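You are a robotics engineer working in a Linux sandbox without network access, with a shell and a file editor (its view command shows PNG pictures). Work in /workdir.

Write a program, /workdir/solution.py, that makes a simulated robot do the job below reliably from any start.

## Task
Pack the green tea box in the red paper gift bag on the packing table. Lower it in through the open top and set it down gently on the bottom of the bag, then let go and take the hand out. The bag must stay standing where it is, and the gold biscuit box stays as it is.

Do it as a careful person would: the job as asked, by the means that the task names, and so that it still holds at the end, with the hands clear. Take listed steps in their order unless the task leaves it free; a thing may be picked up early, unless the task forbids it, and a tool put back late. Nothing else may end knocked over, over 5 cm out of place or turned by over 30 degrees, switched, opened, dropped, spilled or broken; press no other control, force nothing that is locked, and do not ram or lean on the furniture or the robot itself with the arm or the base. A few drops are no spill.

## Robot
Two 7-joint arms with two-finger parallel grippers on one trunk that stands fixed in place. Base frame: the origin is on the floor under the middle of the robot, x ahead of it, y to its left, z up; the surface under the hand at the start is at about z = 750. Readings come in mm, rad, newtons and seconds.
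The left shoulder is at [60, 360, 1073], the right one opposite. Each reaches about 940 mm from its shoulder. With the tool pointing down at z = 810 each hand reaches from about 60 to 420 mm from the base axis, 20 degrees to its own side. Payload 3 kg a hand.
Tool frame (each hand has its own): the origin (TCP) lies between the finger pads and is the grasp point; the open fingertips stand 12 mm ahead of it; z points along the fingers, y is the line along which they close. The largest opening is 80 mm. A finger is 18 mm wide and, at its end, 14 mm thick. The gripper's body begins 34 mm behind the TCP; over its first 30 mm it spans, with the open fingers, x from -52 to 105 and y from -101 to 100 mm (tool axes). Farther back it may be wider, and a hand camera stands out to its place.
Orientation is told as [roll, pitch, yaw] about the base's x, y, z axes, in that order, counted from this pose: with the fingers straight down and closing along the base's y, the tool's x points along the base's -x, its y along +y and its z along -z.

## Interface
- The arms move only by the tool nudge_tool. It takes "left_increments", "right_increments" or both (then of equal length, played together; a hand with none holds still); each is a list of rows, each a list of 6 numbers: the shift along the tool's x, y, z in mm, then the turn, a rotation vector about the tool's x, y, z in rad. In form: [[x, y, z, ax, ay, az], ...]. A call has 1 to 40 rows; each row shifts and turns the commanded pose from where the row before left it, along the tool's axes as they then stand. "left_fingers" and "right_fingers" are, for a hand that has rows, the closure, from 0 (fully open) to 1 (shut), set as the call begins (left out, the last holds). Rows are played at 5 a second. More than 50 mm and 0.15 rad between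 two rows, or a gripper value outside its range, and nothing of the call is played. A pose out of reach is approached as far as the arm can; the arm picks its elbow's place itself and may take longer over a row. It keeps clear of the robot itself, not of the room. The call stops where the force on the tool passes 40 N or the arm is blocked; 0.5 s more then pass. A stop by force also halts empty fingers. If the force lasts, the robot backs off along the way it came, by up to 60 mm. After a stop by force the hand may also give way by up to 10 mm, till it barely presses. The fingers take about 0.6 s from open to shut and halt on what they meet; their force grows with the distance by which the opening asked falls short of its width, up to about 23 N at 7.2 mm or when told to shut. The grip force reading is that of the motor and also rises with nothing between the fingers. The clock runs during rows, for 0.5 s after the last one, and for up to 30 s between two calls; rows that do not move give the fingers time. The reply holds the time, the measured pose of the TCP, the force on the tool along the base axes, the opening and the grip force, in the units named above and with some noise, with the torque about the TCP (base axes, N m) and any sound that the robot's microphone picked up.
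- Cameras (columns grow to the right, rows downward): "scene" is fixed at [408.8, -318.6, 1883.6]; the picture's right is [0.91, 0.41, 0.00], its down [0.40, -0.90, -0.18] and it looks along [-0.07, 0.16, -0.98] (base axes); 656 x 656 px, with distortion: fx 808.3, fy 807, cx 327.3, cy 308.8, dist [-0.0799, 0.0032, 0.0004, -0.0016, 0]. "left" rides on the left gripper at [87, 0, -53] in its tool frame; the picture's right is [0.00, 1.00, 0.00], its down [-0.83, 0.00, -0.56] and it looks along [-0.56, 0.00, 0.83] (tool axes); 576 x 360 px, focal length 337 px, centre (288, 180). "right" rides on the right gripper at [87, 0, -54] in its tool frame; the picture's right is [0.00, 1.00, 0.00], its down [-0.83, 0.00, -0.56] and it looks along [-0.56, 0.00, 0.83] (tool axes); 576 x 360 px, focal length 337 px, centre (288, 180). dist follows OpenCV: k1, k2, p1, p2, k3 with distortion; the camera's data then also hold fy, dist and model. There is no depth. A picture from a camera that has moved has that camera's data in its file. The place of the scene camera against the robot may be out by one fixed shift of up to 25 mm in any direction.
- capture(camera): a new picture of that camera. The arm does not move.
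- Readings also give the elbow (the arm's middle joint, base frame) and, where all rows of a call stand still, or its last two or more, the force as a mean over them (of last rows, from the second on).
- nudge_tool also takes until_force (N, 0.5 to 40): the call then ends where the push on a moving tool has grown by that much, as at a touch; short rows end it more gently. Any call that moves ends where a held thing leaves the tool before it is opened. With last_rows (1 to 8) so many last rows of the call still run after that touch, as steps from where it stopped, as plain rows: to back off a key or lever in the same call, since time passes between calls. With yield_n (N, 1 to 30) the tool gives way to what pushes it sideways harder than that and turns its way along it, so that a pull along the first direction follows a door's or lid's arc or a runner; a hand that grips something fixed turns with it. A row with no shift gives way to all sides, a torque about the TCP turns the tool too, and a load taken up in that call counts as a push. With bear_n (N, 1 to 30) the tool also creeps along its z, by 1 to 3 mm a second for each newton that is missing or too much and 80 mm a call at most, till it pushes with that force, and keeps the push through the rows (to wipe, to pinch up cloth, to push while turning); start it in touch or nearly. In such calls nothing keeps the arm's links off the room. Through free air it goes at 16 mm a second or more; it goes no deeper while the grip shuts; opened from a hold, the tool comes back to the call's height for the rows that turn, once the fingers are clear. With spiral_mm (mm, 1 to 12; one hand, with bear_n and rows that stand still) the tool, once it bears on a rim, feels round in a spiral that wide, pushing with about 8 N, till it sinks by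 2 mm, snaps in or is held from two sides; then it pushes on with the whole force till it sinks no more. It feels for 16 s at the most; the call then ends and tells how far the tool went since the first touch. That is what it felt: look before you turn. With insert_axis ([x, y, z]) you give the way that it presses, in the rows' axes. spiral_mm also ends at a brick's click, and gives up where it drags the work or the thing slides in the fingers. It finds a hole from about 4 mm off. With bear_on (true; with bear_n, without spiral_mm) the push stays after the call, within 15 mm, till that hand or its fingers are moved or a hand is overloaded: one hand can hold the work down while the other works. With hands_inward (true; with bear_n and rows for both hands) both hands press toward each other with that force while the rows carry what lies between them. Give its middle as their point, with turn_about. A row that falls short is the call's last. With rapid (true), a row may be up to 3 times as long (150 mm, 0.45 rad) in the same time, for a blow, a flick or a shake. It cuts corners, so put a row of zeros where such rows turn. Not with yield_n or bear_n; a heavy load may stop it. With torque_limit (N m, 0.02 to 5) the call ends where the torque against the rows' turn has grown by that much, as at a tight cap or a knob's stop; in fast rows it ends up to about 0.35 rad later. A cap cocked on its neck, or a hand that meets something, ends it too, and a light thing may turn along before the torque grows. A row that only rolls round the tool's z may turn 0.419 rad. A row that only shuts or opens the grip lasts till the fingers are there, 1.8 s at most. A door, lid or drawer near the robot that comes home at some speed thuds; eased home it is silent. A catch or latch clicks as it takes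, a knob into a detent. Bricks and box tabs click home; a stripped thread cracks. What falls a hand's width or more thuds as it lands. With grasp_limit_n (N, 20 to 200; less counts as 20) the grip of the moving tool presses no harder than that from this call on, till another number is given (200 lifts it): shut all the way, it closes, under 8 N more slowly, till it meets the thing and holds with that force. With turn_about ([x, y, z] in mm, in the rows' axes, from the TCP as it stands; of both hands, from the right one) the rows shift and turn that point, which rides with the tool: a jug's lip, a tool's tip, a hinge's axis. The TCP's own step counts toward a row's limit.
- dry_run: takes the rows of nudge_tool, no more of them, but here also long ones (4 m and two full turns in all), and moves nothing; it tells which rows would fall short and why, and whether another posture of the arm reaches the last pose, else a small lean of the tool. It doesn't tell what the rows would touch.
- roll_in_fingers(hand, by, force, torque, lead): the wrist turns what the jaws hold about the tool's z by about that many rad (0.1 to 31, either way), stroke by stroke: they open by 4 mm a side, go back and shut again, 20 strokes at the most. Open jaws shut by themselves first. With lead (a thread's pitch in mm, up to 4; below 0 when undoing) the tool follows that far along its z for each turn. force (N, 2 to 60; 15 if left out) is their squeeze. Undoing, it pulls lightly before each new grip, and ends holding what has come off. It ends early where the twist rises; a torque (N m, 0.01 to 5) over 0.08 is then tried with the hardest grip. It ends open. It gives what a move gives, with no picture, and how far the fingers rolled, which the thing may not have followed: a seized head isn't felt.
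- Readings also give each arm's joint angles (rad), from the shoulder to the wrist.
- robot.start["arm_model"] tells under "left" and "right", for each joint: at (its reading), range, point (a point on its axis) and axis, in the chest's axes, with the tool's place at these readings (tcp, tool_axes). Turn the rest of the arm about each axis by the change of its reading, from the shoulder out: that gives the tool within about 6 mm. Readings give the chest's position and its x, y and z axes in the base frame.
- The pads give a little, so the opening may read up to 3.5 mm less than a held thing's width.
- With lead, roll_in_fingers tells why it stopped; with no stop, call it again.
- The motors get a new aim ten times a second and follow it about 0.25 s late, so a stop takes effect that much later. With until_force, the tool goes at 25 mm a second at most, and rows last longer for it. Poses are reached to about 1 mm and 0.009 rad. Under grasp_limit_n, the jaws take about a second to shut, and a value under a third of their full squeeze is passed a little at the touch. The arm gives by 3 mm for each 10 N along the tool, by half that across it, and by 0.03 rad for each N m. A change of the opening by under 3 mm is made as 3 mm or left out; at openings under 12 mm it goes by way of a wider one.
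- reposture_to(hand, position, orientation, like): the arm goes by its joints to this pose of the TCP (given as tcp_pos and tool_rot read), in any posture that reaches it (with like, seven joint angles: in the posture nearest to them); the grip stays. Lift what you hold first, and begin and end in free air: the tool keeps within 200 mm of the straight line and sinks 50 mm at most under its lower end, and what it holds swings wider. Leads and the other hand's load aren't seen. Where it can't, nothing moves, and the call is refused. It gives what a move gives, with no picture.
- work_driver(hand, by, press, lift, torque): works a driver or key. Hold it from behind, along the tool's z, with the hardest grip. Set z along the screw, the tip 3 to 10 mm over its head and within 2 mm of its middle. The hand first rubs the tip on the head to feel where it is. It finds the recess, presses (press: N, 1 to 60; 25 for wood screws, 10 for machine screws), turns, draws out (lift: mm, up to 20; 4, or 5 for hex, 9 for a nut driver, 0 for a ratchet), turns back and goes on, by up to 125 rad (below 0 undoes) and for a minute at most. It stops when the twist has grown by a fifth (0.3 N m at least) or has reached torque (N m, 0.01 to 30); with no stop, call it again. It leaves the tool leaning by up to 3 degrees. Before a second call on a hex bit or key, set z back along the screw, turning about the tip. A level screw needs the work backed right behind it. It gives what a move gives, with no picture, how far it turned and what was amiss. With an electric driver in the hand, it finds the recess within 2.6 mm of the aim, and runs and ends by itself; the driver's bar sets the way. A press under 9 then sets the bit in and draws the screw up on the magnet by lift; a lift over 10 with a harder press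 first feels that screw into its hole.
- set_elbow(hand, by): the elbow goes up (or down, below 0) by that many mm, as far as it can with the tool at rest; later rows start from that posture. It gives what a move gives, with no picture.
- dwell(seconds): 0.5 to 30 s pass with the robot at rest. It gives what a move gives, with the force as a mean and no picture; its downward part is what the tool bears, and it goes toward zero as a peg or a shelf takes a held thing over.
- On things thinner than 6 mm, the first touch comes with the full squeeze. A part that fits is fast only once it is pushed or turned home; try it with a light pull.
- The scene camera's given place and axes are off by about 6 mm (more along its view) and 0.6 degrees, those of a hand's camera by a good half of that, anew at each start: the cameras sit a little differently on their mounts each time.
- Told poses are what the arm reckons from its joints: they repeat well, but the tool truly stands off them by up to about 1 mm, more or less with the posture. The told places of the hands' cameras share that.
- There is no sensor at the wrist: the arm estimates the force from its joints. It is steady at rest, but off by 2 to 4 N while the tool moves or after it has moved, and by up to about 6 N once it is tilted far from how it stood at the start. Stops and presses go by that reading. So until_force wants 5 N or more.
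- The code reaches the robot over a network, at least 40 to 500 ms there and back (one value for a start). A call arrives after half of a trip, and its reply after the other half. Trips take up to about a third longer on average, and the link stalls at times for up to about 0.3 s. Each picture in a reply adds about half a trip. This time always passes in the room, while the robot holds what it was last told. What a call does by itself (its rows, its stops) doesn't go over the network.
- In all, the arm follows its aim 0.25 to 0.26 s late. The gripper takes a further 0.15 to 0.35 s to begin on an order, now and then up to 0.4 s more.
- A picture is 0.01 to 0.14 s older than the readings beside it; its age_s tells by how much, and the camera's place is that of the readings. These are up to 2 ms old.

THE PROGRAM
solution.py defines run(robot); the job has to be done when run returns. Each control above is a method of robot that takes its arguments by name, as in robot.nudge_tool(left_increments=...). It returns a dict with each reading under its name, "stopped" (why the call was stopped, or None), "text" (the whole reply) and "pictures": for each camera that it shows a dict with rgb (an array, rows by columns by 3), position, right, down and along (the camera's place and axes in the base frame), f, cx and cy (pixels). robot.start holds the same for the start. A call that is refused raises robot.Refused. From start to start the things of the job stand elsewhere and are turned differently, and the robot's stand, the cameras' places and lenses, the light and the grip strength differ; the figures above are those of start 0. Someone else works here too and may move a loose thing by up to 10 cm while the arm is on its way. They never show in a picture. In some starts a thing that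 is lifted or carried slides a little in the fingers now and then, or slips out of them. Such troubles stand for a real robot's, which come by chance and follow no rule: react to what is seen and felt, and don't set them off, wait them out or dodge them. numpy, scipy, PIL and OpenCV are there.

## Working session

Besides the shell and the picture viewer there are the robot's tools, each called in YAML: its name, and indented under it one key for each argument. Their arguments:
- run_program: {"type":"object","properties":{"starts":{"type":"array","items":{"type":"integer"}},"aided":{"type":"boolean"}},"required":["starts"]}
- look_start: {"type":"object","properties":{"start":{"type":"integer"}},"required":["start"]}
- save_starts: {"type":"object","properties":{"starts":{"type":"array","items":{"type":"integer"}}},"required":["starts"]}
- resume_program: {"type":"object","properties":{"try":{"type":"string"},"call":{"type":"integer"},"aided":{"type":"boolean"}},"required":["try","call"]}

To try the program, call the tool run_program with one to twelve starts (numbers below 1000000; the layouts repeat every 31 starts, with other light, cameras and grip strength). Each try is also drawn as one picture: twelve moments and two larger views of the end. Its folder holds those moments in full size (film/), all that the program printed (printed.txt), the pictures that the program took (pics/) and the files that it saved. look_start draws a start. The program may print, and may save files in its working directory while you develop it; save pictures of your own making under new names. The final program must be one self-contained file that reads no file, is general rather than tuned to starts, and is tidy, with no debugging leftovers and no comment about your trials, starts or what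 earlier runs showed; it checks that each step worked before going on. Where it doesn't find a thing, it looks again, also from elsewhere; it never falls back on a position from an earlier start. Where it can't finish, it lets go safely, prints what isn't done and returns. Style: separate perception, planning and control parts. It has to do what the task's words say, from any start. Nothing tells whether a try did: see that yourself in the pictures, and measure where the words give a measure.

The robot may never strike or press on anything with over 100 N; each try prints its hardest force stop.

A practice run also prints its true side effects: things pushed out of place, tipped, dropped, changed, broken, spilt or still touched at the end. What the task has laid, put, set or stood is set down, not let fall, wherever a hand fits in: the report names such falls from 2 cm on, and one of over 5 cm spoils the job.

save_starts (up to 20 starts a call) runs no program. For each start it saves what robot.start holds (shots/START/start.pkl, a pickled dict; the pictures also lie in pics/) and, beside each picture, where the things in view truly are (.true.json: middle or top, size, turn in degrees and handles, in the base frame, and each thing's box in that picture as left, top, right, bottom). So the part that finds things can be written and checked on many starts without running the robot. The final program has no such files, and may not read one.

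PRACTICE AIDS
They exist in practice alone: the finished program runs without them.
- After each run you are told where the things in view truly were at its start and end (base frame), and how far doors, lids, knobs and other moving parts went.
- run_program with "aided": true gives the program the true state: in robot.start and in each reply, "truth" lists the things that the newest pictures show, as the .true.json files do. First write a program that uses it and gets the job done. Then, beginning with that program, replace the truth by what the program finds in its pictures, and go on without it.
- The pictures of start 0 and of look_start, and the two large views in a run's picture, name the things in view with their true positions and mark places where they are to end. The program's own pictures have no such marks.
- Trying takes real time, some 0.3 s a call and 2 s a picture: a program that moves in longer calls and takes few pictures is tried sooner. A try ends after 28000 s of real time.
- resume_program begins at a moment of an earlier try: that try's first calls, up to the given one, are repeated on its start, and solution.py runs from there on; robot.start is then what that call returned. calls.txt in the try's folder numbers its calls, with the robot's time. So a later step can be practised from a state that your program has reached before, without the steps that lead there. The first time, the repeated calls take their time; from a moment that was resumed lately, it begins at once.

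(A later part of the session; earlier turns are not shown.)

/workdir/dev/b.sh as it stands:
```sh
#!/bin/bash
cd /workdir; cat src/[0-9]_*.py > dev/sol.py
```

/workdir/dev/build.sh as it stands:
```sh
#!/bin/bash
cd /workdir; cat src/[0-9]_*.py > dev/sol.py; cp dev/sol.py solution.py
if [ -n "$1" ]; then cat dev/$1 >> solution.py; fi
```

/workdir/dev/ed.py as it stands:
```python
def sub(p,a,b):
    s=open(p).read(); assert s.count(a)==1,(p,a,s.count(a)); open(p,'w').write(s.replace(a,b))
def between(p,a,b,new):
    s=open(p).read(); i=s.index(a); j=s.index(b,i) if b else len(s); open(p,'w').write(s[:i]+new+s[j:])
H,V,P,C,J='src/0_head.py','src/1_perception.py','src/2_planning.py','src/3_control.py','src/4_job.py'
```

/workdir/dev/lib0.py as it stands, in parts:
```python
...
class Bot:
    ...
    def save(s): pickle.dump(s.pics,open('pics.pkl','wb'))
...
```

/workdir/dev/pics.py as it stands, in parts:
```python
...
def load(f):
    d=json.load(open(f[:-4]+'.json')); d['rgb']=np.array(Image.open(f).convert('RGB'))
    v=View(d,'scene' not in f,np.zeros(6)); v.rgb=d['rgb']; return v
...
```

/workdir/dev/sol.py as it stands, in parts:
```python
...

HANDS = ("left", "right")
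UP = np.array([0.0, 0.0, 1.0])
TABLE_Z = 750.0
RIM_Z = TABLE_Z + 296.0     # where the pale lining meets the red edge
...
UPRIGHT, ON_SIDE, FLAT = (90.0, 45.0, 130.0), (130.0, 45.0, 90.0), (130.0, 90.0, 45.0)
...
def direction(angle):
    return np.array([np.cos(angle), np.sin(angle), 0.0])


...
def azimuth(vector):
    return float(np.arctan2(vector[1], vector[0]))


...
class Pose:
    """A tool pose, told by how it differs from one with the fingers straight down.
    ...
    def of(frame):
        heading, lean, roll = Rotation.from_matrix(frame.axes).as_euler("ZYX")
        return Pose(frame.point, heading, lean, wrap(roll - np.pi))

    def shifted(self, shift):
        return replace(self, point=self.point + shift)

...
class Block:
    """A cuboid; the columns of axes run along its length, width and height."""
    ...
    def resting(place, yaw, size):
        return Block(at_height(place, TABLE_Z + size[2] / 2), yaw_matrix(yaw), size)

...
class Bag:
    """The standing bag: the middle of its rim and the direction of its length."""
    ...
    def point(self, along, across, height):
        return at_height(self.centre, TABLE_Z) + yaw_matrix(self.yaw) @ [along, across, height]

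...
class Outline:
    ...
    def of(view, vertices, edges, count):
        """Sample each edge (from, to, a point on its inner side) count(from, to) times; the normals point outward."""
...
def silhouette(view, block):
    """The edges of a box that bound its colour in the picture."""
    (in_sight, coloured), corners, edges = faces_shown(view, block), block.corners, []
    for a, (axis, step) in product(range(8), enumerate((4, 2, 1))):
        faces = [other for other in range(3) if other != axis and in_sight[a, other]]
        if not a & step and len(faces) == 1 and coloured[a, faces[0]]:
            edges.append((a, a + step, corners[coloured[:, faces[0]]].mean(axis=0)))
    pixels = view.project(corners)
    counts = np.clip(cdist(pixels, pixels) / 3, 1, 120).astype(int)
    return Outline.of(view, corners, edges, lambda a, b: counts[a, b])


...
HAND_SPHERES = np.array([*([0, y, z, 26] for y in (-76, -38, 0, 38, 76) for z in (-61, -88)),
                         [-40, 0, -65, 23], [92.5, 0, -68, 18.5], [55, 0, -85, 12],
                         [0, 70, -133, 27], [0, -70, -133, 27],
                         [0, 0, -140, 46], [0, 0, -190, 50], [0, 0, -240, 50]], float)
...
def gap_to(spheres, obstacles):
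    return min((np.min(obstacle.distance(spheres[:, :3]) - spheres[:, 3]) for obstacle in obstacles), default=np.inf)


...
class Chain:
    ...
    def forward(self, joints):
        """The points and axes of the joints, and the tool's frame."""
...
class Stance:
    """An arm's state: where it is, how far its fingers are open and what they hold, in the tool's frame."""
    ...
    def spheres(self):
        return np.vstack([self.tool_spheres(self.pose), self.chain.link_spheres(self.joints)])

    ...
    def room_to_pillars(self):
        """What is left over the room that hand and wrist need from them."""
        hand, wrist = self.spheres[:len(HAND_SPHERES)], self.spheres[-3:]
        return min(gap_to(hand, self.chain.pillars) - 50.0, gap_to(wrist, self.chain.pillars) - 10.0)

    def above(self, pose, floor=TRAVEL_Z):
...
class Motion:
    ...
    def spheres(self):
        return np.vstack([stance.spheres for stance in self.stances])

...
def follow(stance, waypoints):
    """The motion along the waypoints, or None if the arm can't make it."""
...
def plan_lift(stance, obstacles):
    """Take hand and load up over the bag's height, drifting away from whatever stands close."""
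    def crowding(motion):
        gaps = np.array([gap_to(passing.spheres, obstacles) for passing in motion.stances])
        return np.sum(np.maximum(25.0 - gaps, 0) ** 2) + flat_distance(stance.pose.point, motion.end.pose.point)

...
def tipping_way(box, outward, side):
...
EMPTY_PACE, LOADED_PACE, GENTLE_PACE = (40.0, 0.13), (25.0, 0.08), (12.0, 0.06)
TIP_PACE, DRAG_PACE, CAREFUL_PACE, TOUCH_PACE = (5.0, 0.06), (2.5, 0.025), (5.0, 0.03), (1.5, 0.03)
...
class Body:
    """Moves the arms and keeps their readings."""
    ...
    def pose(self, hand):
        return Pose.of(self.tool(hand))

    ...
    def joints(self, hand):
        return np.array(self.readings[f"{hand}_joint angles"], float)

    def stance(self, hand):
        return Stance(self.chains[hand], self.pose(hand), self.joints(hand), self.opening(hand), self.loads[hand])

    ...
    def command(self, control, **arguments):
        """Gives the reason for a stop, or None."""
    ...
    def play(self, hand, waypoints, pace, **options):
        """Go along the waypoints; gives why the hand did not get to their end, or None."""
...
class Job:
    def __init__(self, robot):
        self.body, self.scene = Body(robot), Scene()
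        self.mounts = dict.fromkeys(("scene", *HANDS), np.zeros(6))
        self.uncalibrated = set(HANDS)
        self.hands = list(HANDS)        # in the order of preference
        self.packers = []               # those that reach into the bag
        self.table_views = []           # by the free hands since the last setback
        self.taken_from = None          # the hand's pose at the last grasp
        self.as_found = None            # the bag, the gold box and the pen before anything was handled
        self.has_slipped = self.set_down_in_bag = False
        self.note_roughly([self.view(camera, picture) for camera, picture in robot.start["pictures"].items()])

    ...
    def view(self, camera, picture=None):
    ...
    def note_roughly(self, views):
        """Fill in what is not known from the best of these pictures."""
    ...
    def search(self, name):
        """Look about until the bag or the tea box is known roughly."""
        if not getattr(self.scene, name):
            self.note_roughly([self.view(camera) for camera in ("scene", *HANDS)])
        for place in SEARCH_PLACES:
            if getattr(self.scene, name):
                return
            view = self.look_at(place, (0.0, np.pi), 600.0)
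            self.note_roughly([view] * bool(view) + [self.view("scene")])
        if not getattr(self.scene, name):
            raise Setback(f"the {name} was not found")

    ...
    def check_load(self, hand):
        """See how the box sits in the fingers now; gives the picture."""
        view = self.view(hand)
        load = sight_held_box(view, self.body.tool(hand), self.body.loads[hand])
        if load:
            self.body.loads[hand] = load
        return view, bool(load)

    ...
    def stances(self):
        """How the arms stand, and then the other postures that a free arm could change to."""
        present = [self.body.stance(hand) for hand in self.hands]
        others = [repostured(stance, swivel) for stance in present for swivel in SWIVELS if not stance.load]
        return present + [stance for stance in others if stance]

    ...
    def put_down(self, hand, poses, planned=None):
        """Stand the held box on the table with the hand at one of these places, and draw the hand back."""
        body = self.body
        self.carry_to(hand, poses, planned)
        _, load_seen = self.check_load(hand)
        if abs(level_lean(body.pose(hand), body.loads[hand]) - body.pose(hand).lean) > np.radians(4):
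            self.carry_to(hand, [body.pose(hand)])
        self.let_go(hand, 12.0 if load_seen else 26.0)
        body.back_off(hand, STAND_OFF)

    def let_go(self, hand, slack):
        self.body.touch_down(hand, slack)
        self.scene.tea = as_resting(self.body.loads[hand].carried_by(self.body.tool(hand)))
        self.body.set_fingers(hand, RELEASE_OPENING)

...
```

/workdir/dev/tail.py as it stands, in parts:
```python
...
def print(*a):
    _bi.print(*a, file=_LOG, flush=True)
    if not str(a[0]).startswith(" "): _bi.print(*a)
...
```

```bash
cd /workdir; cat > dev/t_pillar.py <<'E'
import sys,glob,re,pickle; sys.path.insert(0,'dev')
from sol import *
np.set_printoptions(suppress=True,linewidth=200,precision=0)
d=pickle.load(open('shots/0/start.pkl','rb'))
class R: start=d
B=Body(R); out=[]
for f in glob.glob('runs/0[3-5]*/log.txt'):
    for l in open(f):
        m=re.match(r'  t(\d+) ([lr]) \d+r \[(.*?)\] hd(\S+) ln(\S+) .* q(\[.*?\])',l)
        if not m: continue
        h={'l':'left','r':'right'}[m[2]]; ch=B.chains[h]; q=np.array(eval(m[6])); T=ch.forward(q)[2]
        st=Stance(ch,Pose.of(T),q); other=[ch.pillars[1]]
        hand,wrist,links=st.spheres[:len(HAND_SPHERES)],st.spheres[-3:],st.spheres[-7:-3]
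        out.append((gap_to(wrist,other),gap_to(hand,other),gap_to(links,other),gap_to(wrist,ch.pillars[:1]),f[5:18],m[1],'MEET' if 'would meet' in l else '',st.spheres[-3:,:3].round().tolist()))
for k in (0,2,3):
    print('by',k)
    for o in sorted(out,key=lambda o:o[k])[:14]: print(np.array(o[:4]),*o[4:])
print(len(out),B.chains['right'].shoulder)
E
python3 dev/t_pillar.py
```

```text
by 0
[ 17.  86.  76. 511.] 049_start169/ 412  [[185.0, -270.0, 1358.0], [160.0, -272.0, 1328.0], [135.0, -274.0, 1298.0]]
[ 24.  92. 102. 487.] 050_start169/ 53  [[201.0, -246.0, 1354.0], [176.0, -248.0, 1324.0], [151.0, -250.0, 1295.0]]
[ 24.  95. 101. 487.] 058_start169/ 54  [[206.0, -246.0, 1354.0], [181.0, -248.0, 1324.0], [156.0, -250.0, 1294.0]]
[ 26. 115.  18. 501.] 058_start126/ 575 MEET [[255.0, -254.0, 1028.0], [234.0, -281.0, 1008.0], [213.0, -307.0, 989.0]]
[ 27. 116.  18. 501.] 058_start126/ 581 MEET [[255.0, -255.0, 1033.0], [234.0, -281.0, 1012.0], [214.0, -307.0, 992.0]]
[ 27. 116.  18. 501.] 058_start126/ 582 MEET [[255.0, -255.0, 1033.0], [234.0, -281.0, 1012.0], [214.0, -307.0, 992.0]]
[ 27. 116.  18. 501.] 058_start126/ 583 MEET [[255.0, -255.0, 1033.0], [234.0, -281.0, 1012.0], [214.0, -307.0, 992.0]]
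[ 27. 116.  18. 501.] 058_start126/ 584 MEET [[255.0, -255.0, 1033.0], [234.0, -281.0, 1012.0], [214.0, -307.0, 992.0]]
[ 27. 116.  18. 501.] 058_start126/ 585 MEET [[255.0, -255.0, 1033.0], [234.0, -281.0, 1012.0], [214.0, -307.0, 992.0]]
[ 27. 116.  18. 501.] 058_start126/ 586 MEET [[255.0, -255.0, 1033.0], [234.0, -281.0, 1012.0], [214.0, -307.0, 992.0]]
[ 27.  48. 112. 462.] 050_start131/ 1061  [[253.0, -235.0, 1180.0], [220.0, -231.0, 1158.0], [188.0, -227.0, 1137.0]]
[ 28.  72. 100. 460.] 050_start131/ 196  [[270.0, 209.0, 1012.0], [235.0, 223.0, 1022.0], [200.0, 237.0, 1032.0]]
[ 30.  75.  93. 395.] 050_start131/ 734  [[225.0, -153.0, 1049.0], [203.0, -185.0, 1047.0], [180.0, -216.0, 1044.0]]
[ 31.  75.  94. 392.] 050_start131/ 738  [[222.0, -150.0, 1030.0], [200.0, -182.0, 1028.0], [178.0, -214.0, 1025.0]]
by 2
[ 33.  90.  17. 509.] 050_start131/ 786  [[273.0, -259.0, 1020.0], [247.0, -288.0, 1016.0], [220.0, -316.0, 1013.0]]
[ 26. 115.  18. 501.] 058_start126/ 575 MEET [[255.0, -254.0, 1028.0], [234.0, -281.0, 1008.0], [213.0, -307.0, 989.0]]
[ 27. 116.  18. 501.] 058_start126/ 581 MEET [[255.0, -255.0, 1033.0], [234.0, -281.0, 1012.0], [214.0, -307.0, 992.0]]
[ 27. 116.  18. 501.] 058_start126/ 582 MEET [[255.0, -255.0, 1033.0], [234.0, -281.0, 1012.0], [214.0, -307.0, 992.0]]
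[ 27. 116.  18. 501.] 058_start126/ 583 MEET [[255.0, -255.0, 1033.0], [234.0, -281.0, 1012.0], [214.0, -307.0, 992.0]]
[ 27. 116.  18. 501.] 058_start126/ 584 MEET [[255.0, -255.0, 1033.0], [234.0, -281.0, 1012.0], [214.0, -307.0, 992.0]]
[ 27. 116.  18. 501.] 058_start126/ 585 MEET [[255.0, -255.0, 1033.0], [234.0, -281.0, 1012.0], [214.0, -307.0, 992.0]]
[ 27. 116.  18. 501.] 058_start126/ 586 MEET [[255.0, -255.0, 1033.0], [234.0, -281.0, 1012.0], [214.0, -307.0, 992.0]]
[ 38.  95.  21. 510.] 050_start131/ 782  [[278.0, -259.0, 1108.0], [251.0, -287.0, 1104.0], [225.0, -316.0, 1100.0]]
[ 49. 105.  30. 499.] 050_start131/ 525  [[285.0, -245.0, 1017.0], [261.0, -275.0, 1013.0], [236.0, -305.0, 1010.0]]
[ 46.  87.  31. 495.] 050_start131/ 488  [[280.0, -243.0, 1030.0], [257.0, -273.0, 1032.0], [233.0, -304.0, 1034.0]]
[ 52. 109.  34. 499.] 050_start131/ 520  [[289.0, -244.0, 1105.0], [264.0, -273.0, 1101.0], [239.0, -303.0, 1097.0]]
[ 43.  83.  34. 492.] 050_start131/ 490  [[279.0, -240.0, 1111.0], [254.0, -270.0, 1114.0], [230.0, -300.0, 1117.0]]
[ 58. 121.  55. 466.] 050_start131/ 746  [[288.0, -210.0, 1030.0], [267.0, -242.0, 1031.0], [245.0, -274.0, 1032.0]]
by 3
[519. 523. 566.  16.] 050_start131/ 858  [[184.0, -355.0, 1302.0], [170.0, -319.0, 1298.0], [156.0, -282.0, 1294.0]]
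[519. 523. 566.  16.] 050_start131/ 870  [[184.0, -355.0, 1302.0], [170.0, -319.0, 1298.0], [156.0, -282.0, 1294.0]]
[485. 366. 588.  16.] 039_start11/l 237  [[202.0, -252.0, 1321.0], [166.0, -251.0, 1304.0], [131.0, -249.0, 1288.0]]
[480. 366. 583.  16.] 039_start11/l 206  [[194.0, -252.0, 1318.0], [159.0, -248.0, 1301.0], [124.0, -244.0, 1285.0]]
[487. 366. 589.  17.] 039_start11/l 269  [[203.0, -252.0, 1324.0], [168.0, -251.0, 1307.0], [133.0, -251.0, 1290.0]]
[477. 396. 567.  20.] 050_start131/ 815  [[138.0, -284.0, 1313.0], [108.0, -263.0, 1300.0], [78.0, -241.0, 1288.0]]
[469. 364. 571.  22.] 039_start11/l 174  [[188.0, -249.0, 1316.0], [153.0, -241.0, 1299.0], [119.0, -233.0, 1283.0]]
[478. 397. 568.  23.] 050_start131/ 820  [[138.0, -285.0, 1317.0], [108.0, -263.0, 1304.0], [78.0, -242.0, 1291.0]]
[495. 511. 546.  24.] 039_start3/lo 56  [[209.0, 326.0, 1307.0], [193.0, 291.0, 1297.0], [176.0, 257.0, 1288.0]]
[497. 514. 548.  24.] 039_start3/lo 59  [[210.0, 328.0, 1307.0], [194.0, 294.0, 1298.0], [178.0, 260.0, 1288.0]]
[458. 365. 557.  26.] 039_start11/l 142  [[178.0, -247.0, 1308.0], [144.0, -235.0, 1292.0], [111.0, -223.0, 1276.0]]
[456. 406. 539.  31.] 040_start21/l 56  [[164.0, 269.0, 1316.0], [137.0, 244.0, 1302.0], [110.0, 220.0, 1288.0]]
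[456. 406. 539.  31.] 040_start21/l 63  [[164.0, 269.0, 1316.0], [137.0, 244.0, 1302.0], [110.0, 220.0, 1288.0]]
[680. 692. 693.  37.] 040_start16/l 55  [[180.0, 518.0, 1301.0], [174.0, 480.0, 1306.0], [169.0, 441.0, 1312.0]]
5606 [  60. -360. 1073.]
```

```bash
cd /workdir; python3 - <<'E'
import pickle,numpy as np,cv2
from PIL import Image
rows=[]
for s,ids in ((115,(11,12,13)),(188,(15,16,17))):
    P=pickle.load(open(f'runs/058_start{s}/pics.pkl','rb'))
    rows.append(np.hstack([np.clip(P[i]['rgb'].astype(float)*1.6,0,255).astype(np.uint8) for i in ids]))
Image.fromarray(np.vstack(rows)).save('dev/m.png')
E
grep -n " 5[67][0-9]\.[0-9] s" runs/058_start126/calls.txt
```

```text
193:193 560.3 s nudge_tool
194:194 560.7 s capture
195:195 565.3 s nudge_tool
196:196 575.4 s nudge_tool
197:197 579.5 s nudge_tool
```

View /workdir/dev/m.png

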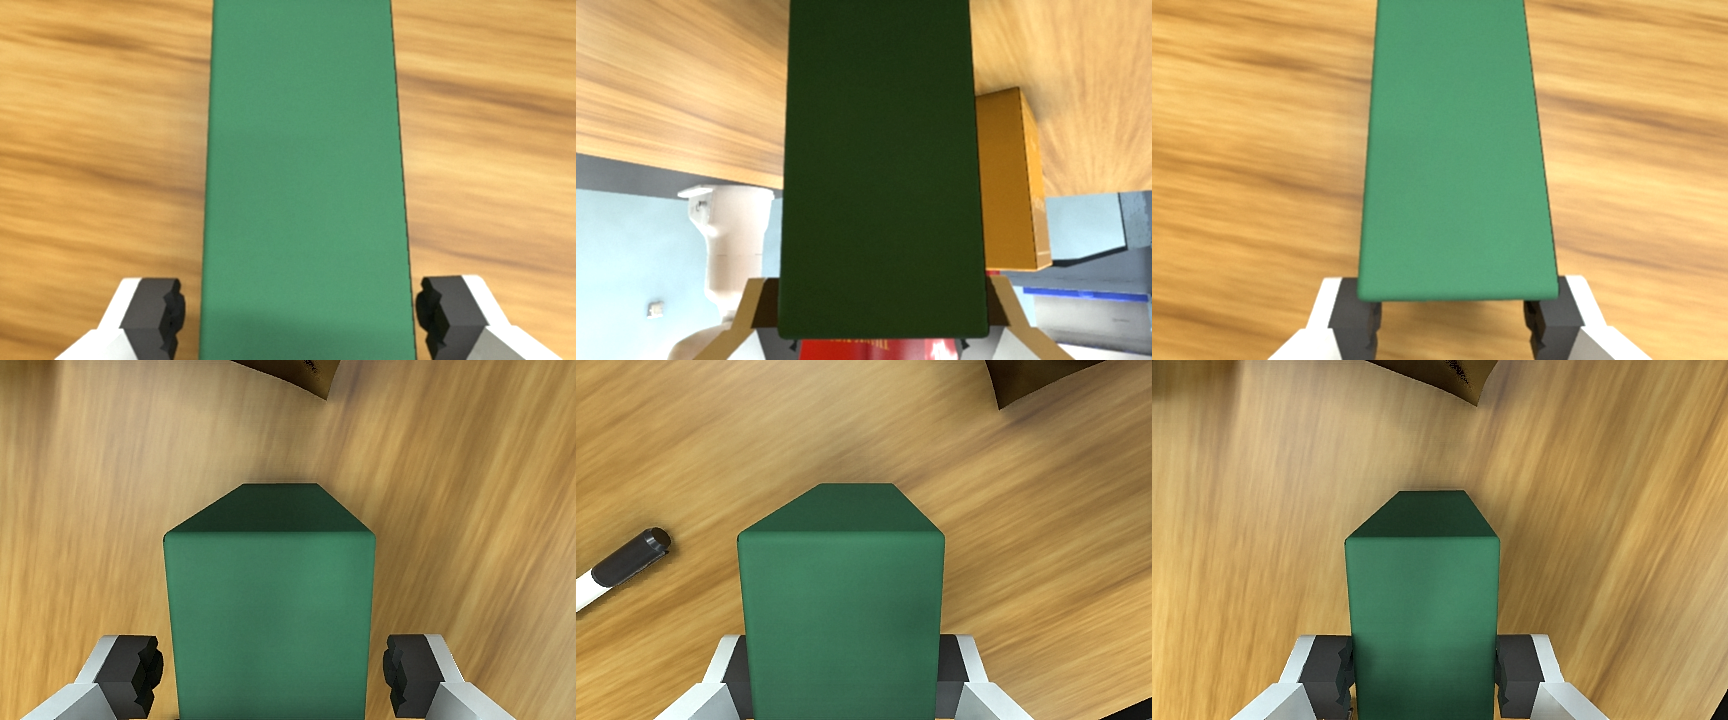

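```bash
cd /workdir; python3 - <<'E'
import sys; sys.path.insert(0,'dev')
from ed import *
sub(P,'''        """What is left over the room that hand and wrist need from them."""
        hand, wrist = self.spheres[:len(HAND_SPHERES)], self.spheres[-3:]
        return min(gap_to(hand, self.chain.pillars) - 50.0, gap_to(wrist, self.chain.pillars) - 10.0)
''','''        """What is left over the room that hand and wrist need from them, and the forearm from the other arm's."""
        hand, forearm, wrist = self.spheres[:len(HAND_SPHERES)], self.spheres[-7:-3], self.spheres[-3:]
        pillars = self.chain.pillars
        return min(gap_to(hand, pillars) - 50.0, gap_to(wrist, pillars) - 10.0, gap_to(forearm, pillars[1:]) - 55.0)
''')
sub(P,'''        gaps = np.array([gap_to(passing.spheres, obstacles) for passing in motion.stances])
''','''        gaps = np.array([[gap_to(passing.spheres, obstacles), 25.0 + passing.room_to_pillars]
                         for passing in motion.stances])
''')
sub(J,'''        _, load_seen = self.check_load(hand)
        if abs(''','''        self.check_load(hand)
        if abs(''')
sub(J,'''        self.let_go(hand, 12.0 if load_seen else 26.0)
''','''        self.let_go(hand, 28.0)
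''')
E
bash dev/b.sh; cat > dev/t_stuck.py <<'E'
import sys,pickle; sys.path.insert(0,'dev')
from sol import *
np.set_printoptions(suppress=True,linewidth=200,precision=2)
d=pickle.load(open('shots/2/start.pkl','rb'))
class R: start=d
B=Body(R); P=pickle.load(open('runs/058_start126/pics.pkl','rb'))
B.readings=P[54]['state']; st=B.stance('left'); box=Block.resting([347.5,-58.2],np.radians(-4.2),FLAT)
for side in (1,-1):
    way=tipping_way(box,box.yaw-np.pi/2,side); m=follow(st,way+[way[-1].shifted(85*UP)])
    if m: print(side,[round(s.room_to_pillars) for s in m.stances],m.stances[-3].joints)
q=np.array([-1.12,-1.62,1.62,1.38,1.08,1.84,0.5]); ch=B.chains['left']; st=Stance(ch,Pose.of(ch.forward(q)[2]),q)
bag=Bag(np.array([502,-400,1046.]),np.radians(86.6))
m=plan_lift(st,[bag.block,Block.resting([341,-137],np.radians(-4.6),ON_SIDE)]); print(st.pose.point,[w.point for w in m.waypoints],[round(s.room_to_pillars) for s in m.stances])
E
python3 dev/t_stuck.py
```

```text
-1 [181, 166, 157, 153, 153, 132, 103, 68, 39, 24, 10, -6, -5, -4] [-1.35 -1.04  2.29  1.44  0.38  1.49  0.83]
[ 337.12 -175.87  834.18] [array([ 356.15, -159.66,  894.18]), array([ 356.15, -159.66, 1128.51])] [-32, -26, -26, -26, -25, -22, -17]
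```

```bash
cd /workdir; bash dev/build.sh tail.py
```

```text
(no output)
```

resume_program:
  try: "058_start126"
  call: 196

```text
start 126: the program crashed; ended at 576 s after 0 calls; force stops 1, the hardest at 40 N; side effects: none; picture: runs/059_start126/film.png
truly, at the start (base frame, mm): tea box middle [479.0, -167.0, 815.0], turned -75.0 degrees; red gift bag middle [501.0, -400.0, 883.0]; red cord middle [437.0, -396.0, 1009.0]; red cord middle [582.0, -405.0, 928.0]
truly, at the end (base frame, mm): tea box middle [341.0, -137.0, 795.0], turned -95.0 degrees; red gift bag middle [501.0, -400.0, 883.0]; red cord middle [437.0, -396.0, 1009.0]; marker pen middle [463.0, 91.0, 759.0], turned -88.0 degrees; biscuit box middle [650.0, -203.0, 815.0], turned -90.0 degrees; red cord middle [582.0, -405.0, 928.0]; rubber stamp middle [500.0, 215.0, 789.0], turned -85.0 degrees
Traceback (most recent call last):
  File "solution.py", line 2001, in run
    try: Job(robot).run()
         ~~~^^^^^^^
  File "solution.py", line 1536, in __init__
    self.note_roughly([self.view(camera, picture) for camera, picture in robot.start["pictures"].items()])
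    ~~~~~~~~~~~~~~~~~^^^^^^^^^^^^^^^^^^^^^^^^^^^^^^^^^^^^^^^^^^^^^^^^^^^^^^^^^^^^^^^^^^^^^^^^^^^^^^^^^^^^^
  File "solution.py", line 1554, in note_roughly
    score, bag = max(map(guess_bag, views), key=lambda guess: guess[0])
                 ~~~^^^^^^^^^^^^^^^^^^^^^^^^^^^^^^^^^^^^^^^^^^^^^^^^^^^
ValueError: max() iterable argument is empty
```

```bash
cd /workdir; python3 - <<'E'
import sys; sys.path.insert(0,'dev')
from ed import *
sub(J,'''        self.note_roughly([self.view(camera, picture) for camera, picture in robot.start["pictures"].items()])
''','''        self.note_roughly([self.view(camera, robot.start["pictures"].get(camera)) for camera in CAMERAS])
''')
sub(J,'''dict.fromkeys(("scene", *HANDS), np.zeros(6))''','''dict.fromkeys(CAMERAS, np.zeros(6))''')
sub(J,'''[self.view(camera) for camera in ("scene", *HANDS)]''','''[self.view(camera) for camera in CAMERAS]''')
sub(H,'''HANDS = ("left", "right")
''','''HANDS = ("left", "right")
CAMERAS = ("scene", *HANDS)
''')
E
bash dev/build.sh tail.py
```

```text
(no output)
```

resume_program:
  try: "058_start126"
  call: 196

```text
start 126: the program ran to its end; ended at 593 s after 11 calls; force stops 0; side effects: none; picture: runs/060_start126/film.png
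truly, at the start (base frame, mm): tea box middle [479.0, -167.0, 815.0], turned -75.0 degrees; red gift bag middle [501.0, -400.0, 883.0]; red cord middle [437.0, -396.0, 1009.0]; red cord middle [582.0, -405.0, 928.0]
truly, at the end (base frame, mm): tea box middle [341.0, -137.0, 795.0], turned -95.0 degrees; red gift bag middle [501.0, -400.0, 883.0]; red cord middle [437.0, -396.0, 1009.0]; marker pen middle [463.0, 91.0, 759.0], turned -88.0 degrees; biscuit box middle [650.0, -203.0, 815.0], turned -90.0 degrees; red cord middle [582.0, -405.0, 928.0]; rubber stamp middle [500.0, 215.0, 789.0], turned -85.0 degrees
Setback: a move of the left hand ended early (the arm fell short).
Setback: a move of the left hand ended early (the arm fell short).
Setback: a move of the left hand ended early (the arm fell short).
Setback: a move of the left hand ended early (the arm fell short).
Setback: a move of the left hand ended early (the arm fell short).
Setback: a move of the left hand ended early (the arm fell short).
Not done: the tea box is not packed in the bag.
Not done: the last checks and the clearing of the hands were cut short, as a move of the left hand ended early (the arm fell short).
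```

```bash
cd /workdir; cut -c1-330 runs/060_start126/log.txt | tail -18
```

```text
    sight_box: gold [ 655.9 -209.4  815. ] y-88.4 m0.80 True
    plan_giving_way: [ 340.  -515.2 1326. ]
  t584 r 15r [ 339.2 -514.6 1326.3] hd153 ln0 w55.8 F[0.7, -0.6, -0.3] q[-0.71, -0.67, 0.12, 2.02, 0.08, 1.78, -0.14]  
  t585 l 8r [ 344.6 -167.5  854.8] hd176 ln-0 w80.0 F[-0.4, -3.7, -3.0] q[-1.12, -1.69, 1.51, 1.4, 1.14, 1.92, 0.44]  TEXT left hand out of reach, approached as far as the arm can: row 1 (row 1: the arm would meet the other arm; short by 11.0 mm and 0.0 rad) | left joints allow a turn about the tool's z of: [0.0, -1.571] | stops
Setback: a move of the left hand ended early (the arm fell short).
  t586 l 8r [ 344.7 -167.5  854.7] hd176 ln-0 w80.0 F[-0.3, -3.7, -2.9] q[-1.12, -1.69, 1.51, 1.4, 1.14, 1.92, 0.44]  TEXT left hand out of reach, approached as far as the arm can: row 1 (row 1: the arm would meet the other arm; short by 32.0 mm and 0.0 rad) | left joints allow a turn about the tool's z of: [0.0, -1.571] | stops
Setback: a move of the left hand ended early (the arm fell short).
  t588 l 8r [ 344.7 -167.5  854.7] hd176 ln-0 w80.0 F[-0.3, -3.7, -3.0] q[-1.12, -1.69, 1.51, 1.4, 1.14, 1.92, 0.44]  TEXT left hand out of reach, approached as far as the arm can: row 1 (row 1: the arm would meet the other arm; short by 32.0 mm and 0.0 rad) | left joints allow a turn about the tool's z of: [0.0, -1.571] | stops
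Setback: a move of the left hand ended early (the arm fell short).
  t589 l 8r [ 344.7 -167.5  854.7] hd176 ln-0 w80.0 F[-0.4, -3.8, -3.0] q[-1.12, -1.69, 1.51, 1.4, 1.14, 1.92, 0.44]  TEXT left hand out of reach, approached as far as the arm can: row 1 (row 1: the arm would meet the other arm; short by 32.0 mm and 0.0 rad) | left joints allow a turn about the tool's z of: [0.0, -1.571] | stops
Setback: a move of the left hand ended early (the arm fell short).
  t590 l 8r [ 344.7 -167.5  854.7] hd176 ln-0 w80.0 F[-0.3, -3.8, -3.0] q[-1.12, -1.69, 1.51, 1.4, 1.14, 1.92, 0.44]  TEXT left hand out of reach, approached as far as the arm can: row 1 (row 1: the arm would meet the other arm; short by 32.0 mm and 0.0 rad) | left joints allow a turn about the tool's z of: [0.0, -1.571] | stops
Setback: a move of the left hand ended early (the arm fell short).
  t591 l 8r [ 344.7 -167.5  854.7] hd176 ln-0 w80.0 F[-0.3, -3.7, -3.1] q[-1.12, -1.69, 1.51, 1.4, 1.14, 1.92, 0.44]  TEXT left hand out of reach, approached as far as the arm can: row 1 (row 1: the arm would meet the other arm; short by 32.0 mm and 0.0 rad) | left joints allow a turn about the tool's z of: [0.0, -1.571] | stops
Setback: a move of the left hand ended early (the arm fell short).
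Not done: the tea box is not packed in the bag.
  t592 l 8r [ 344.7 -167.5  854.7] hd176 ln-0 w80.0 F[-0.2, -3.7, -3.0] q[-1.12, -1.69, 1.51, 1.4, 1.14, 1.92, 0.44]  TEXT left hand out of reach, approached as far as the arm can: row 1 (row 1: the arm would meet the other arm; short by 32.0 mm and 0.0 rad) | left joints allow a turn about the tool's z of: [0.0, -1.571] | stops
Not done: the last checks and the clearing of the hands were cut short, as a move of the left hand ended early (the arm fell short).
```

```bash
cd /workdir; cat > dev/tail_stuck.py <<'E'


def run(robot):
    b = Body(robot)
    def show(what):
        r = b.readings
        print(what, np.round(r["left_tcp_pos"]), np.round(r["left_elbow"]), np.round(b.joints("left"), 2), r["stopped"], [l[:150] for l in r["text"].split("\n") if "short" in l or "elbow " in l])
    show("start")
    try: b.command(robot.set_elbow, hand="left", by=150.0)
    except Setback as s: print(s)
    show("elbow up")
    print(b.play("left", [b.pose("left").shifted(60 * UP)], LOADED_PACE)); show("lift")
    print(b.play("left", [b.pose("left").shifted(200 * UP)], LOADED_PACE)); show("lift")
E
bash dev/build.sh tail_stuck.py
```

```text
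(no output)
```

resume_program:
  try: "058_start126"
  call: 197

```text
start 126: the program ran to its end; ended at 583 s after 3 calls; force stops 0; side effects: none; picture: runs/061_start126/film.png
truly, at the start (base frame, mm): tea box middle [479.0, -167.0, 815.0], turned -75.0 degrees; red gift bag middle [501.0, -400.0, 883.0]; red cord middle [437.0, -396.0, 1009.0]; red cord middle [582.0, -405.0, 928.0]
truly, at the end (base frame, mm): tea box middle [341.0, -137.0, 795.0], turned -95.0 degrees; red gift bag middle [501.0, -400.0, 883.0]; red cord middle [437.0, -396.0, 1009.0]; marker pen middle [463.0, 91.0, 759.0], turned -88.0 degrees; biscuit box middle [650.0, -203.0, 815.0], turned -90.0 degrees; red cord middle [582.0, -405.0, 928.0]; rubber stamp middle [500.0, 215.0, 789.0], turned -85.0 degrees
start [ 339. -173.  835.] [  -4.   40. 1052.] [-1.12 -1.62  1.62  1.38  1.08  1.84  0.5 ] None []
elbow up [ 339. -173.  835.] [  -4.   40. 1052.] [-1.12 -1.62  1.62  1.38  1.08  1.84  0.5 ] None []
the arm fell short
lift [ 338. -173.  840.] [  -4.   40. 1055.] [-1.12 -1.62  1.61  1.38  1.07  1.85  0.5 ] None ['left hand out of reach, approached as far as the arm can: row 1 (row 1: the arm would meet the other arm; short by 15.0 mm and 0.0 rad)']
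the arm fell short
lift [ 338. -173.  840.] [  -4.   40. 1055.] [-1.12 -1.62  1.61  1.38  1.07  1.85  0.5 ] None ['left hand out of reach, approached as far as the arm can: row 1 (row 1: the arm would meet the other arm; short by 25.0 mm and 0.0 rad)']
```

```bash
cd /workdir; python3 - <<'E'
s=open('dev/tail_stuck.py').read()
i=s.index('    try: b.command')
s=s[:i]+'''    for k in range(4):
        print(b.play("left", [b.pose("left").shifted(25 * direction(0.2))], CAREFUL_PACE, until_force=10.0)); show("aside")
        print(b.play("left", [b.pose("left").shifted(100 * UP)], LOADED_PACE)); show("lift")
'''
open('dev/tail_stuck.py','w').write(s)
E
bash dev/build.sh tail_stuck.py
```

```text
(no output)
```

resume_program:
  try: "058_start126"
  call: 197

```text
start 126: the program ran to its end; ended at 595 s after 8 calls; force stops 0; side effects: none; picture: runs/062_start126/film.png
truly, at the start (base frame, mm): tea box middle [479.0, -167.0, 815.0], turned -75.0 degrees; red gift bag middle [501.0, -400.0, 883.0]; red cord middle [437.0, -396.0, 1009.0]; red cord middle [582.0, -405.0, 928.0]
truly, at the end (base frame, mm): tea box middle [341.0, -137.0, 795.0], turned -95.0 degrees; red gift bag middle [521.0, -399.0, 883.0]; red cord middle [457.0, -388.0, 1009.0]; biscuit box middle [650.0, -203.0, 815.0], turned -90.0 degrees; red cord middle [601.0, -412.0, 928.0]; marker pen middle [463.0, 91.0, 759.0], turned -88.0 degrees
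start [ 339. -173.  835.] [  -4.   40. 1052.] [-1.12 -1.62  1.62  1.38  1.08  1.84  0.5 ] None []
None
aside [ 364. -168.  835.] [  15.   37. 1073.] [-1.18 -1.53  1.71  1.36  0.97  1.76  0.51] None []
the arm fell short
lift [ 363. -169.  861.] [  14.   38. 1044.] [-1.17 -1.68  1.5   1.35  1.14  1.92  0.44] None ['left hand out of reach, approached as far as the arm can: row 2 (row 2: the arm would meet the other arm; short by 24.0 mm and 0.0 rad)']
None
aside [ 387. -163.  860.] [  29.   35. 1071.] [-1.22 -1.56  1.63  1.33  1.    1.82  0.46] None []
the arm fell short
lift [ 388. -163.  886.] [  33.   36. 1046.] [-1.23 -1.69  1.43  1.31  1.15  1.96  0.39] None ['left hand out of reach, approached as far as the arm can: row 2 (row 2: the arm would meet the other arm; short by 25.0 mm and 0.0 rad)']
None
aside [ 412. -158.  886.] [  47.   34. 1078.] [-1.28 -1.55  1.59  1.29  0.98  1.84  0.42] None []
the arm fell short
lift [ 412. -158.  936.] [  59.   34. 1053.] [-1.32 -1.71  1.28  1.25  1.19  2.07  0.32] None ['left hand out of reach, approached as far as the arm can: row 3 (row 3: the arm would meet the other arm; short by 24.0 mm and 0.0 rad)']
None
aside [ 437. -153.  936.] [  72.   34. 1084.] [-1.35 -1.57  1.46  1.22  1.02  1.95  0.35] None []
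None
lift [ 436. -154. 1036.] [  89.   42. 1140.] [-1.4  -1.39  1.44  1.09  0.87  2.04  0.34] None []
```

```bash
cd /workdir; python3 - <<'E'
s=open('dev/tail_stuck.py').read()
s=s.replace('25 * direction(0.2)','40 * direction(azimuth(b.chains["left"].shoulder - b.pose("left").point))').replace('range(4)','range(3)')
open('dev/tail_stuck.py','w').write(s)
E
bash dev/build.sh tail_stuck.py
```

```text
(no output)
```

resume_program:
  try: "058_start126"
  call: 197

```text
start 126: the program ran to its end; ended at 591 s after 6 calls; force stops 0; side effects: none; picture: runs/063_start126/film.png
truly, at the start (base frame, mm): tea box middle [479.0, -167.0, 815.0], turned -75.0 degrees; red gift bag middle [501.0, -400.0, 883.0]; red cord middle [437.0, -396.0, 1009.0]; red cord middle [582.0, -405.0, 928.0]
truly, at the end (base frame, mm): tea box middle [338.0, -105.0, 795.0], turned -127.0 degrees; red gift bag middle [501.0, -400.0, 883.0]; marker pen middle [463.0, 91.0, 759.0], turned -88.0 degrees; rubber stamp middle [500.0, 215.0, 789.0], turned -85.0 degrees; red cord middle [437.0, -396.0, 1009.0]; biscuit box middle [650.0, -203.0, 815.0], turned -90.0 degrees; red cord middle [582.0, -405.0, 928.0]
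start [ 339. -173.  835.] [  -4.   40. 1052.] [-1.12 -1.62  1.62  1.38  1.08  1.84  0.5 ] None []
None
aside [ 320. -138.  835.] [ -42.   50. 1090.] [-1.   -1.47  1.75  1.6   0.93  1.69  0.5 ] None []
the arm fell short
lift [ 320. -139.  852.] [ -45.   52. 1047.] [-0.98 -1.66  1.57  1.59  1.09  1.86  0.41] None ['left hand out of reach, approached as far as the arm can: row 1 (row 1: the arm would meet the other arm; short by 8.0 mm and 0.0 rad)']
None
aside [ 301. -102.  852.] [ -82.   66. 1081.] [-0.87 -1.52  1.67  1.78  0.97  1.72  0.41] None []
the arm fell short
lift [ 301. -102.  852.] [ -82.   66. 1081.] [-0.87 -1.52  1.67  1.78  0.97  1.72  0.41] None ['left hand out of reach, approached as far as the arm can: row 1 (row 1: the arm would meet the other arm; short by 25.0 mm and 0.0 rad)']
the arm fell short
aside [292. -85. 852.] [ -96.   74. 1098.] [-0.82 -1.46  1.71  1.87  0.93  1.66  0.41] None ["left hand out of reach, approached as far as the arm can: row 5 (row 5: the arm would meet the robot's body; short by 5.0 mm and 0.0 rad)"]
the arm fell short
lift [292. -85. 855.] [ -96.   74. 1100.] [-0.82 -1.45  1.7   1.87  0.92  1.66  0.41] None ["left hand out of reach, approached as far as the arm can: row 1 (row 1: the arm would meet the robot's body; short by 22.0 mm and 0.0 rad)"]
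```

```bash
cd /workdir; cat > dev/t_elbow.py <<'E'
import sys,glob,re,pickle,collections; sys.path.insert(0,'dev')
from sol import *
np.set_printoptions(suppress=True,linewidth=200,precision=2)
d=pickle.load(open('shots/0/start.pkl','rb'))
class R: start=d
B=Body(R); out=[]
print(d['arm_model']['left']['range'])
for f in glob.glob('runs/0[45]*/log.txt'):
    step=''
    for l in open(f):
        if l[:4] in('Pack','Move','Tip ','Drag'): step=l[:4]
        m=re.match(r'  t(\d+) ([lr]) \d+r \[(.*?)\] hd(\S+) ln(\S+) .* q(\[.*?\])',l)
        if not m: continue
        h={'l':'left','r':'right'}[m[2]]; ch=B.chains[h]; q=np.array(eval(m[6])); P,_,T=ch.forward(q)
        out.append((abs(q[2]),P[3][2]-1073,f[5:18],m[1],step,q,T.point.round()))
a=np.array([o[:2] for o in out]); print(len(a),[(t,int((a[:,0]>t).sum())) for t in (1.2,1.4,1.6,1.8,2.0,2.2,2.4)],[(t,int((a[:,1]<t).sum())) for t in (0,50,100,150,200)])
by=collections.defaultdict(list)
for o in out: by[o[2]].append(o)
for k,v in sorted(by.items()):
    o=max(v,key=lambda o:o[0]); e=min(v,key=lambda o:o[1])
    if o[0]>1.6 or e[1]<70: print(k,'q3',o[3:],'| elbow',round(e[1]),e[3:])
print(len(by))
E
python3 dev/t_elbow.py | cut -c1-300
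```

```text
[[-2.86234, 2.86234], [-1.72788, 1.72788], [-2.86234, 2.86234], [0.10472, 3.03687], [-2.86234, 2.86234], [-0.57596, 3.12414], [-3.64774, 2.07694]]
4710 [(1.2, 640), (1.4, 538), (1.6, 425), (1.8, 324), (2.0, 204), (2.2, 94), (2.4, 42)] [(0, 10), (50, 54), (100, 176), (150, 417), (200, 909)]
040_start11/l q3 ('200', 'Pack', array([-1.77,  1.34,  2.5 ,  2.3 , -1.06,  1.72, -2.34]), array([ 449., -396., 1271.])) | elbow 45 ('180', 'Pack', array([-1.66,  1.44,  1.62,  2.32, -1.22,  1.82, -2.49]), array([ 455., -455.,  890.]))
040_start18/l q3 ('181', 'Move', array([-2.34,  0.85,  2.64,  2.  , -0.39,  1.9 , -0.26]), array([ 372.,  419., 1326.])) | elbow 84 ('167', 'Move', array([-0.8 ,  1.2 ,  1.16,  1.89, -0.18,  0.97, -1.79]), array([591., 109., 862.]))
040_start21/l q3 ('132', 'Move', array([-0.53, -1.23,  1.74,  2.72,  0.75,  1.28,  1.82]), array([282., 219., 861.])) | elbow 93 ('132', 'Move', array([-0.53, -1.23,  1.74,  2.72,  0.75,  1.28,  1.82]), array([282., 219., 861.]))
042_start110/ q3 ('295', 'Move', array([ 2.05,  0.79, -2.69,  2.  ,  0.33,  1.86,  0.23]), array([ 371.,  438., 1327.])) | elbow 8 ('194', 'Drag', array([-1.96, -1.41,  2.12,  0.98,  1.21,  0.98, -0.37]), array([700., 155., 806.]))
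042_start113/ q3 ('66', 'Pack', array([ 1.94, -0.33, -1.94,  2.46, -0.3 ,  0.96, -2.74]), array([ 459., -340.,  871.])) | elbow 220 ('82', 'Pack', array([ 0.89, -1.04, -0.57,  2.35, -0.73,  1.35, -2.58]), array([ 447., -397., 1272.]))
042_start115/ q3 ('233', 'Pack', array([-0.96,  0.88,  2.6 ,  1.99, -0.44,  1.93, -1.73]), array([ 208.,   76., 1323.])) | elbow 38 ('90', 'Drag', array([ 0.48,  1.2 , -0.02,  0.89,  0.21,  0.84, -0.67]), array([792., -31., 809.]))
042_start120/ q3 ('70', 'Pack', array([ 1.84, -0.49, -1.85,  2.43, -0.46,  1.03, -2.62]), array([ 462., -341.,  871.])) | elbow 207 ('86', 'Pack', array([ 0.96, -1.09, -0.59,  2.35, -0.79,  1.4 , -2.54]), array([ 445., -399., 1271.]))
042_start123/ q3 ('221', 'Pack', array([-2.06,  1.07,  2.57,  2.35, -0.8 ,  1.42, -2.4 ]), array([ 445., -348., 1270.])) | elbow 43 ('147', 'Move', array([-1.17, -1.42,  1.63,  2.13,  1.47,  1.45,  1.84]), array([488., -28., 866.]))
043_start125/ q3 ('13', '', array([-1.02,  0.64,  1.67,  1.75, -0.53,  0.83, -3.31]), array([ 684.,  109., 1255.])) | elbow 75 ('82', 'Pack', array([ 0.04,  1.18,  0.94,  1.02, -0.86,  1.68, -3.07]), array([672.,  32., 872.]))
043_start126/ q3 ('297', 'Pack', array([ 1.59, -0.62, -1.8 ,  2.38, -0.73,  1.18, -2.82]), array([ 459., -456.,  873.])) | elbow 176 ('195', 'Move', array([ 1.14, -1.2 , -0.64,  2.33, -0.91,  1.53, -2.44]), array([ 447., -401., 1267.]))
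043_start128/ q3 ('68', 'Pack', array([-0.98,  0.86,  2.62,  1.99, -0.41,  1.92, -1.52]), array([ 197.,   73., 1325.])) | elbow 159 ('115', 'Pack', array([-1.53, -0.91,  2.14,  0.61,  0.2 ,  1.49, -2.14]), array([ 393., -340., 1253.]))
043_start131/ q3 ('168', 'Move', array([ 1.56,  0.82, -2.59,  2.65,  1.19,  1.44, -1.89]), array([ 382.,  576., 1127.])) | elbow 34 ('694', 'Move', array([-2.19,  1.43,  1.44,  2.64, -1.61,  1.39, -3.45]), array([397., 537., 824.]))
044_start144/ q3 ('72', 'Pack', array([ 1.95, -0.33, -1.96,  2.45, -0.3 ,  0.97, -2.74]), array([ 461., -346.,  871.])) | elbow 220 ('88', 'Pack', array([ 0.89, -1.04, -0.57,  2.36, -0.73,  1.35, -2.58]), array([ 446., -395., 1267.]))
049_start148/ q3 ('454', 'Pack', array([-1.21,  0.93,  2.57,  1.96, -0.49,  1.98, -2.07]), array([ 302.,  149., 1329.])) | elbow 117 ('437', 'Pack', array([-0.19,  1.09,  1.16,  1.62, -0.76,  1.43, -2.28]), array([514., -39., 869.]))
049_start152/ q3 ('776', 'Drag', array([-1.65,  1.09,  2.51,  2.3 , -0.93,  1.54, -2.22]), array([ 445.,  252., 1268.])) | elbow 16 ('850', 'Move', array([-1.49,  1.44,  1.26,  1.39, -0.35,  1.24,  1.45]), array([662., 681., 874.]))
049_start169/ q3 ('356', 'Move', array([-1.82,  1.28,  2.54,  2.35, -0.95,  1.64, -2.34]), array([ 430., -356., 1268.])) | elbow 32 ('241', 'Pack', array([-1.46, -1.41,  1.8 ,  1.62,  1.49,  0.96, -0.21]), array([628., 104., 868.]))
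050_start131/ q3 ('546', 'Tip ', array([-1.03,  0.83,  2.28,  2.04, -1.03,  1.58, -1.87]), array([ 445.,   54., 1264.])) | elbow 53 ('786', 'Tip ', array([-1.28, -1.28,  2.06,  1.31,  1.03,  1.32,  0.88]), array([ 334., -286.,  805.]))
050_start148/ q3 ('211', 'Move', array([-0.8 , -0.81,  1.88,  2.59,  2.55,  1.02,  0.96]), array([336.,  66., 857.])) | elbow 87 ('264', 'Pack', array([-0.65, -1.27,  1.65,  2.57,  1.08,  1.2 ,  1.42]), array([345., 115., 869.]))
055_start13/l q3 ('100', '', array([-2.04, -1.1 ,  2.12,  1.36,  0.94,  1.73, -0.01]), array([606., -60., 861.])) | elbow 105 ('100', '', array([-2.04, -1.1 ,  2.12,  1.36,  0.94,  1.73, -0.01]), array([606., -60., 861.]))
055_start16/l q3 ('102', '', array([-1.86, -0.57,  1.9 ,  1.48,  0.56,  1.92,  0.05]), array([ 567.,  136., 1133.])) | elbow 245 ('86', '', array([ 0.18, -0.97,  0.24,  2.83,  0.06,  0.84, -2.81]), array([ 383.,  235., 1133.]))
055_start18/l q3 ('105', '', array([ 2.29,  0.06, -1.84,  2.03, -0.35,  0.84, -2.16]), array([ 618., -123., 1133.])) | elbow 108 ('114', '', array([ 1.19,  1.09, -1.03,  1.41,  0.97,  1.19,  0.02]), array([694., -22., 872.]))
055_start3/lo q3 ('100', '', array([-1.24,  0.57,  1.88,  2.13, -0.99,  1.01, -2.08]), array([ 590.,  128., 1132.])) | elbow 129 ('132', '', array([-0.03,  0.92,  0.31,  1.21, -0.13,  1.56,  0.26]), array([692., 231., 859.]))
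057_start13/l q3 ('126', 'Pack', array([-1.74, -1.  ,  2.48,  1.58,  0.76,  0.84, -1.2 ]), array([512., 151., 768.])) | elbow 103 ('180', 'Pack', array([-1.57, -1.06,  2.37,  1.6 ,  0.91,  0.88, -1.21]), array([466., 179., 761.]))
057_start16/l q3 ('107', 'Pack', array([-2.02,  1.25,  2.66,  2.69, -0.75,  2.01, -0.73]), array([ 289.,  381., 1132.])) | elbow 83 ('74', 'Pack', array([-0.2 ,  1.24,  1.31,  1.7 , -0.86,  1.35, -1.81]), array([ 454., -104.,  872.]))
057_start174/ q3 ('246', 'Pack', array([ 2.44, -0.84, -1.87,  2.17, -0.68,  1.19, -2.26]), array([464., 106., 874.])) | elbow 81 ('269', 'Pack', array([ 0.76, -1.47, -0.92,  2.62, -1.1 ,  1.37, -2.8 ]), array([ 410.,  533., 1132.]))
057_start3/lo q3 ('92', 'Pack', array([ 0.17, -0.82, -0.78,  2.58, -0.43,  0.83, -3.45]), array([ 413.,  608., 1132.])) | elbow -65 ('194', 'Pack', array([ 1.01,  1.52,  0.18,  0.54,  0.32,  0.62, -0.88]), array([455., 419., 763.]))
057_start5/lo q3 ('497', 'Move', array([ 1.68, -0.88, -2.05,  2.18, -0.69,  1.52,  0.48]), array([406., 509., 817.])) | elbow 87 ('607', 'Pack', array([ 0.36, -1.34, -1.38,  2.86, -1.07,  1.1 , -0.71]), array([334., 544., 949.]))
058_start115/ q3 ('276', 'Pack', array([-0.7 , -0.24,  1.68,  1.95, -0.17,  0.93, -2.04]), array([ 403.,  146., 1134.])) | elbow 126 ('142', 'Move', array([ 0.8 ,  0.94, -0.43,  1.56, -0.36,  0.25,  1.13]), array([763.,  33., 822.]))
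058_start126/ q3 ('565', 'Tip ', array([-1.35, -0.51,  2.4 ,  2.38,  1.1 ,  0.47,  0.04]), array([345., -43., 805.])) | elbow -20 ('575', 'Tip ', array([-1.12, -1.62,  1.62,  1.38,  1.08,  1.84,  0.5 ]), array([ 338., -175.,  834.]))
058_start152/ q3 ('194', 'Pack', array([-1.59,  1.13,  2.5 ,  2.29, -0.97,  1.59, -2.18]), array([ 446.,  254., 1269.])) | elbow 118 ('146', 'Pack', array([-1.74,  1.13,  1.34,  2.06, -0.85,  1.18, -1.66]), array([540., 584., 872.]))
058_start178/ q3 ('182', 'Tip ', array([-1.34,  0.87,  2.6 ,  1.98, -0.44,  1.93, -1.49]), array([ 304., -149., 1325.])) | elbow 5 ('234', 'Move', array([ 0.5 ,  1.37,  0.77,  0.81, -1.49,  1.06,  1.52]), array([682., 217., 820.]))
058_start188/ q3 ('501', 'Pack', array([ 2.05,  0.95, -2.56,  1.97,  0.5 ,  1.99,  1.71]), array([ 376.,  312., 1325.])) | elbow 96 ('414', 'Move', array([ 1.77,  1.15, -1.12,  1.97,  0.22,  0.55,  1.49]), array([593.,  12., 856.]))
101
```

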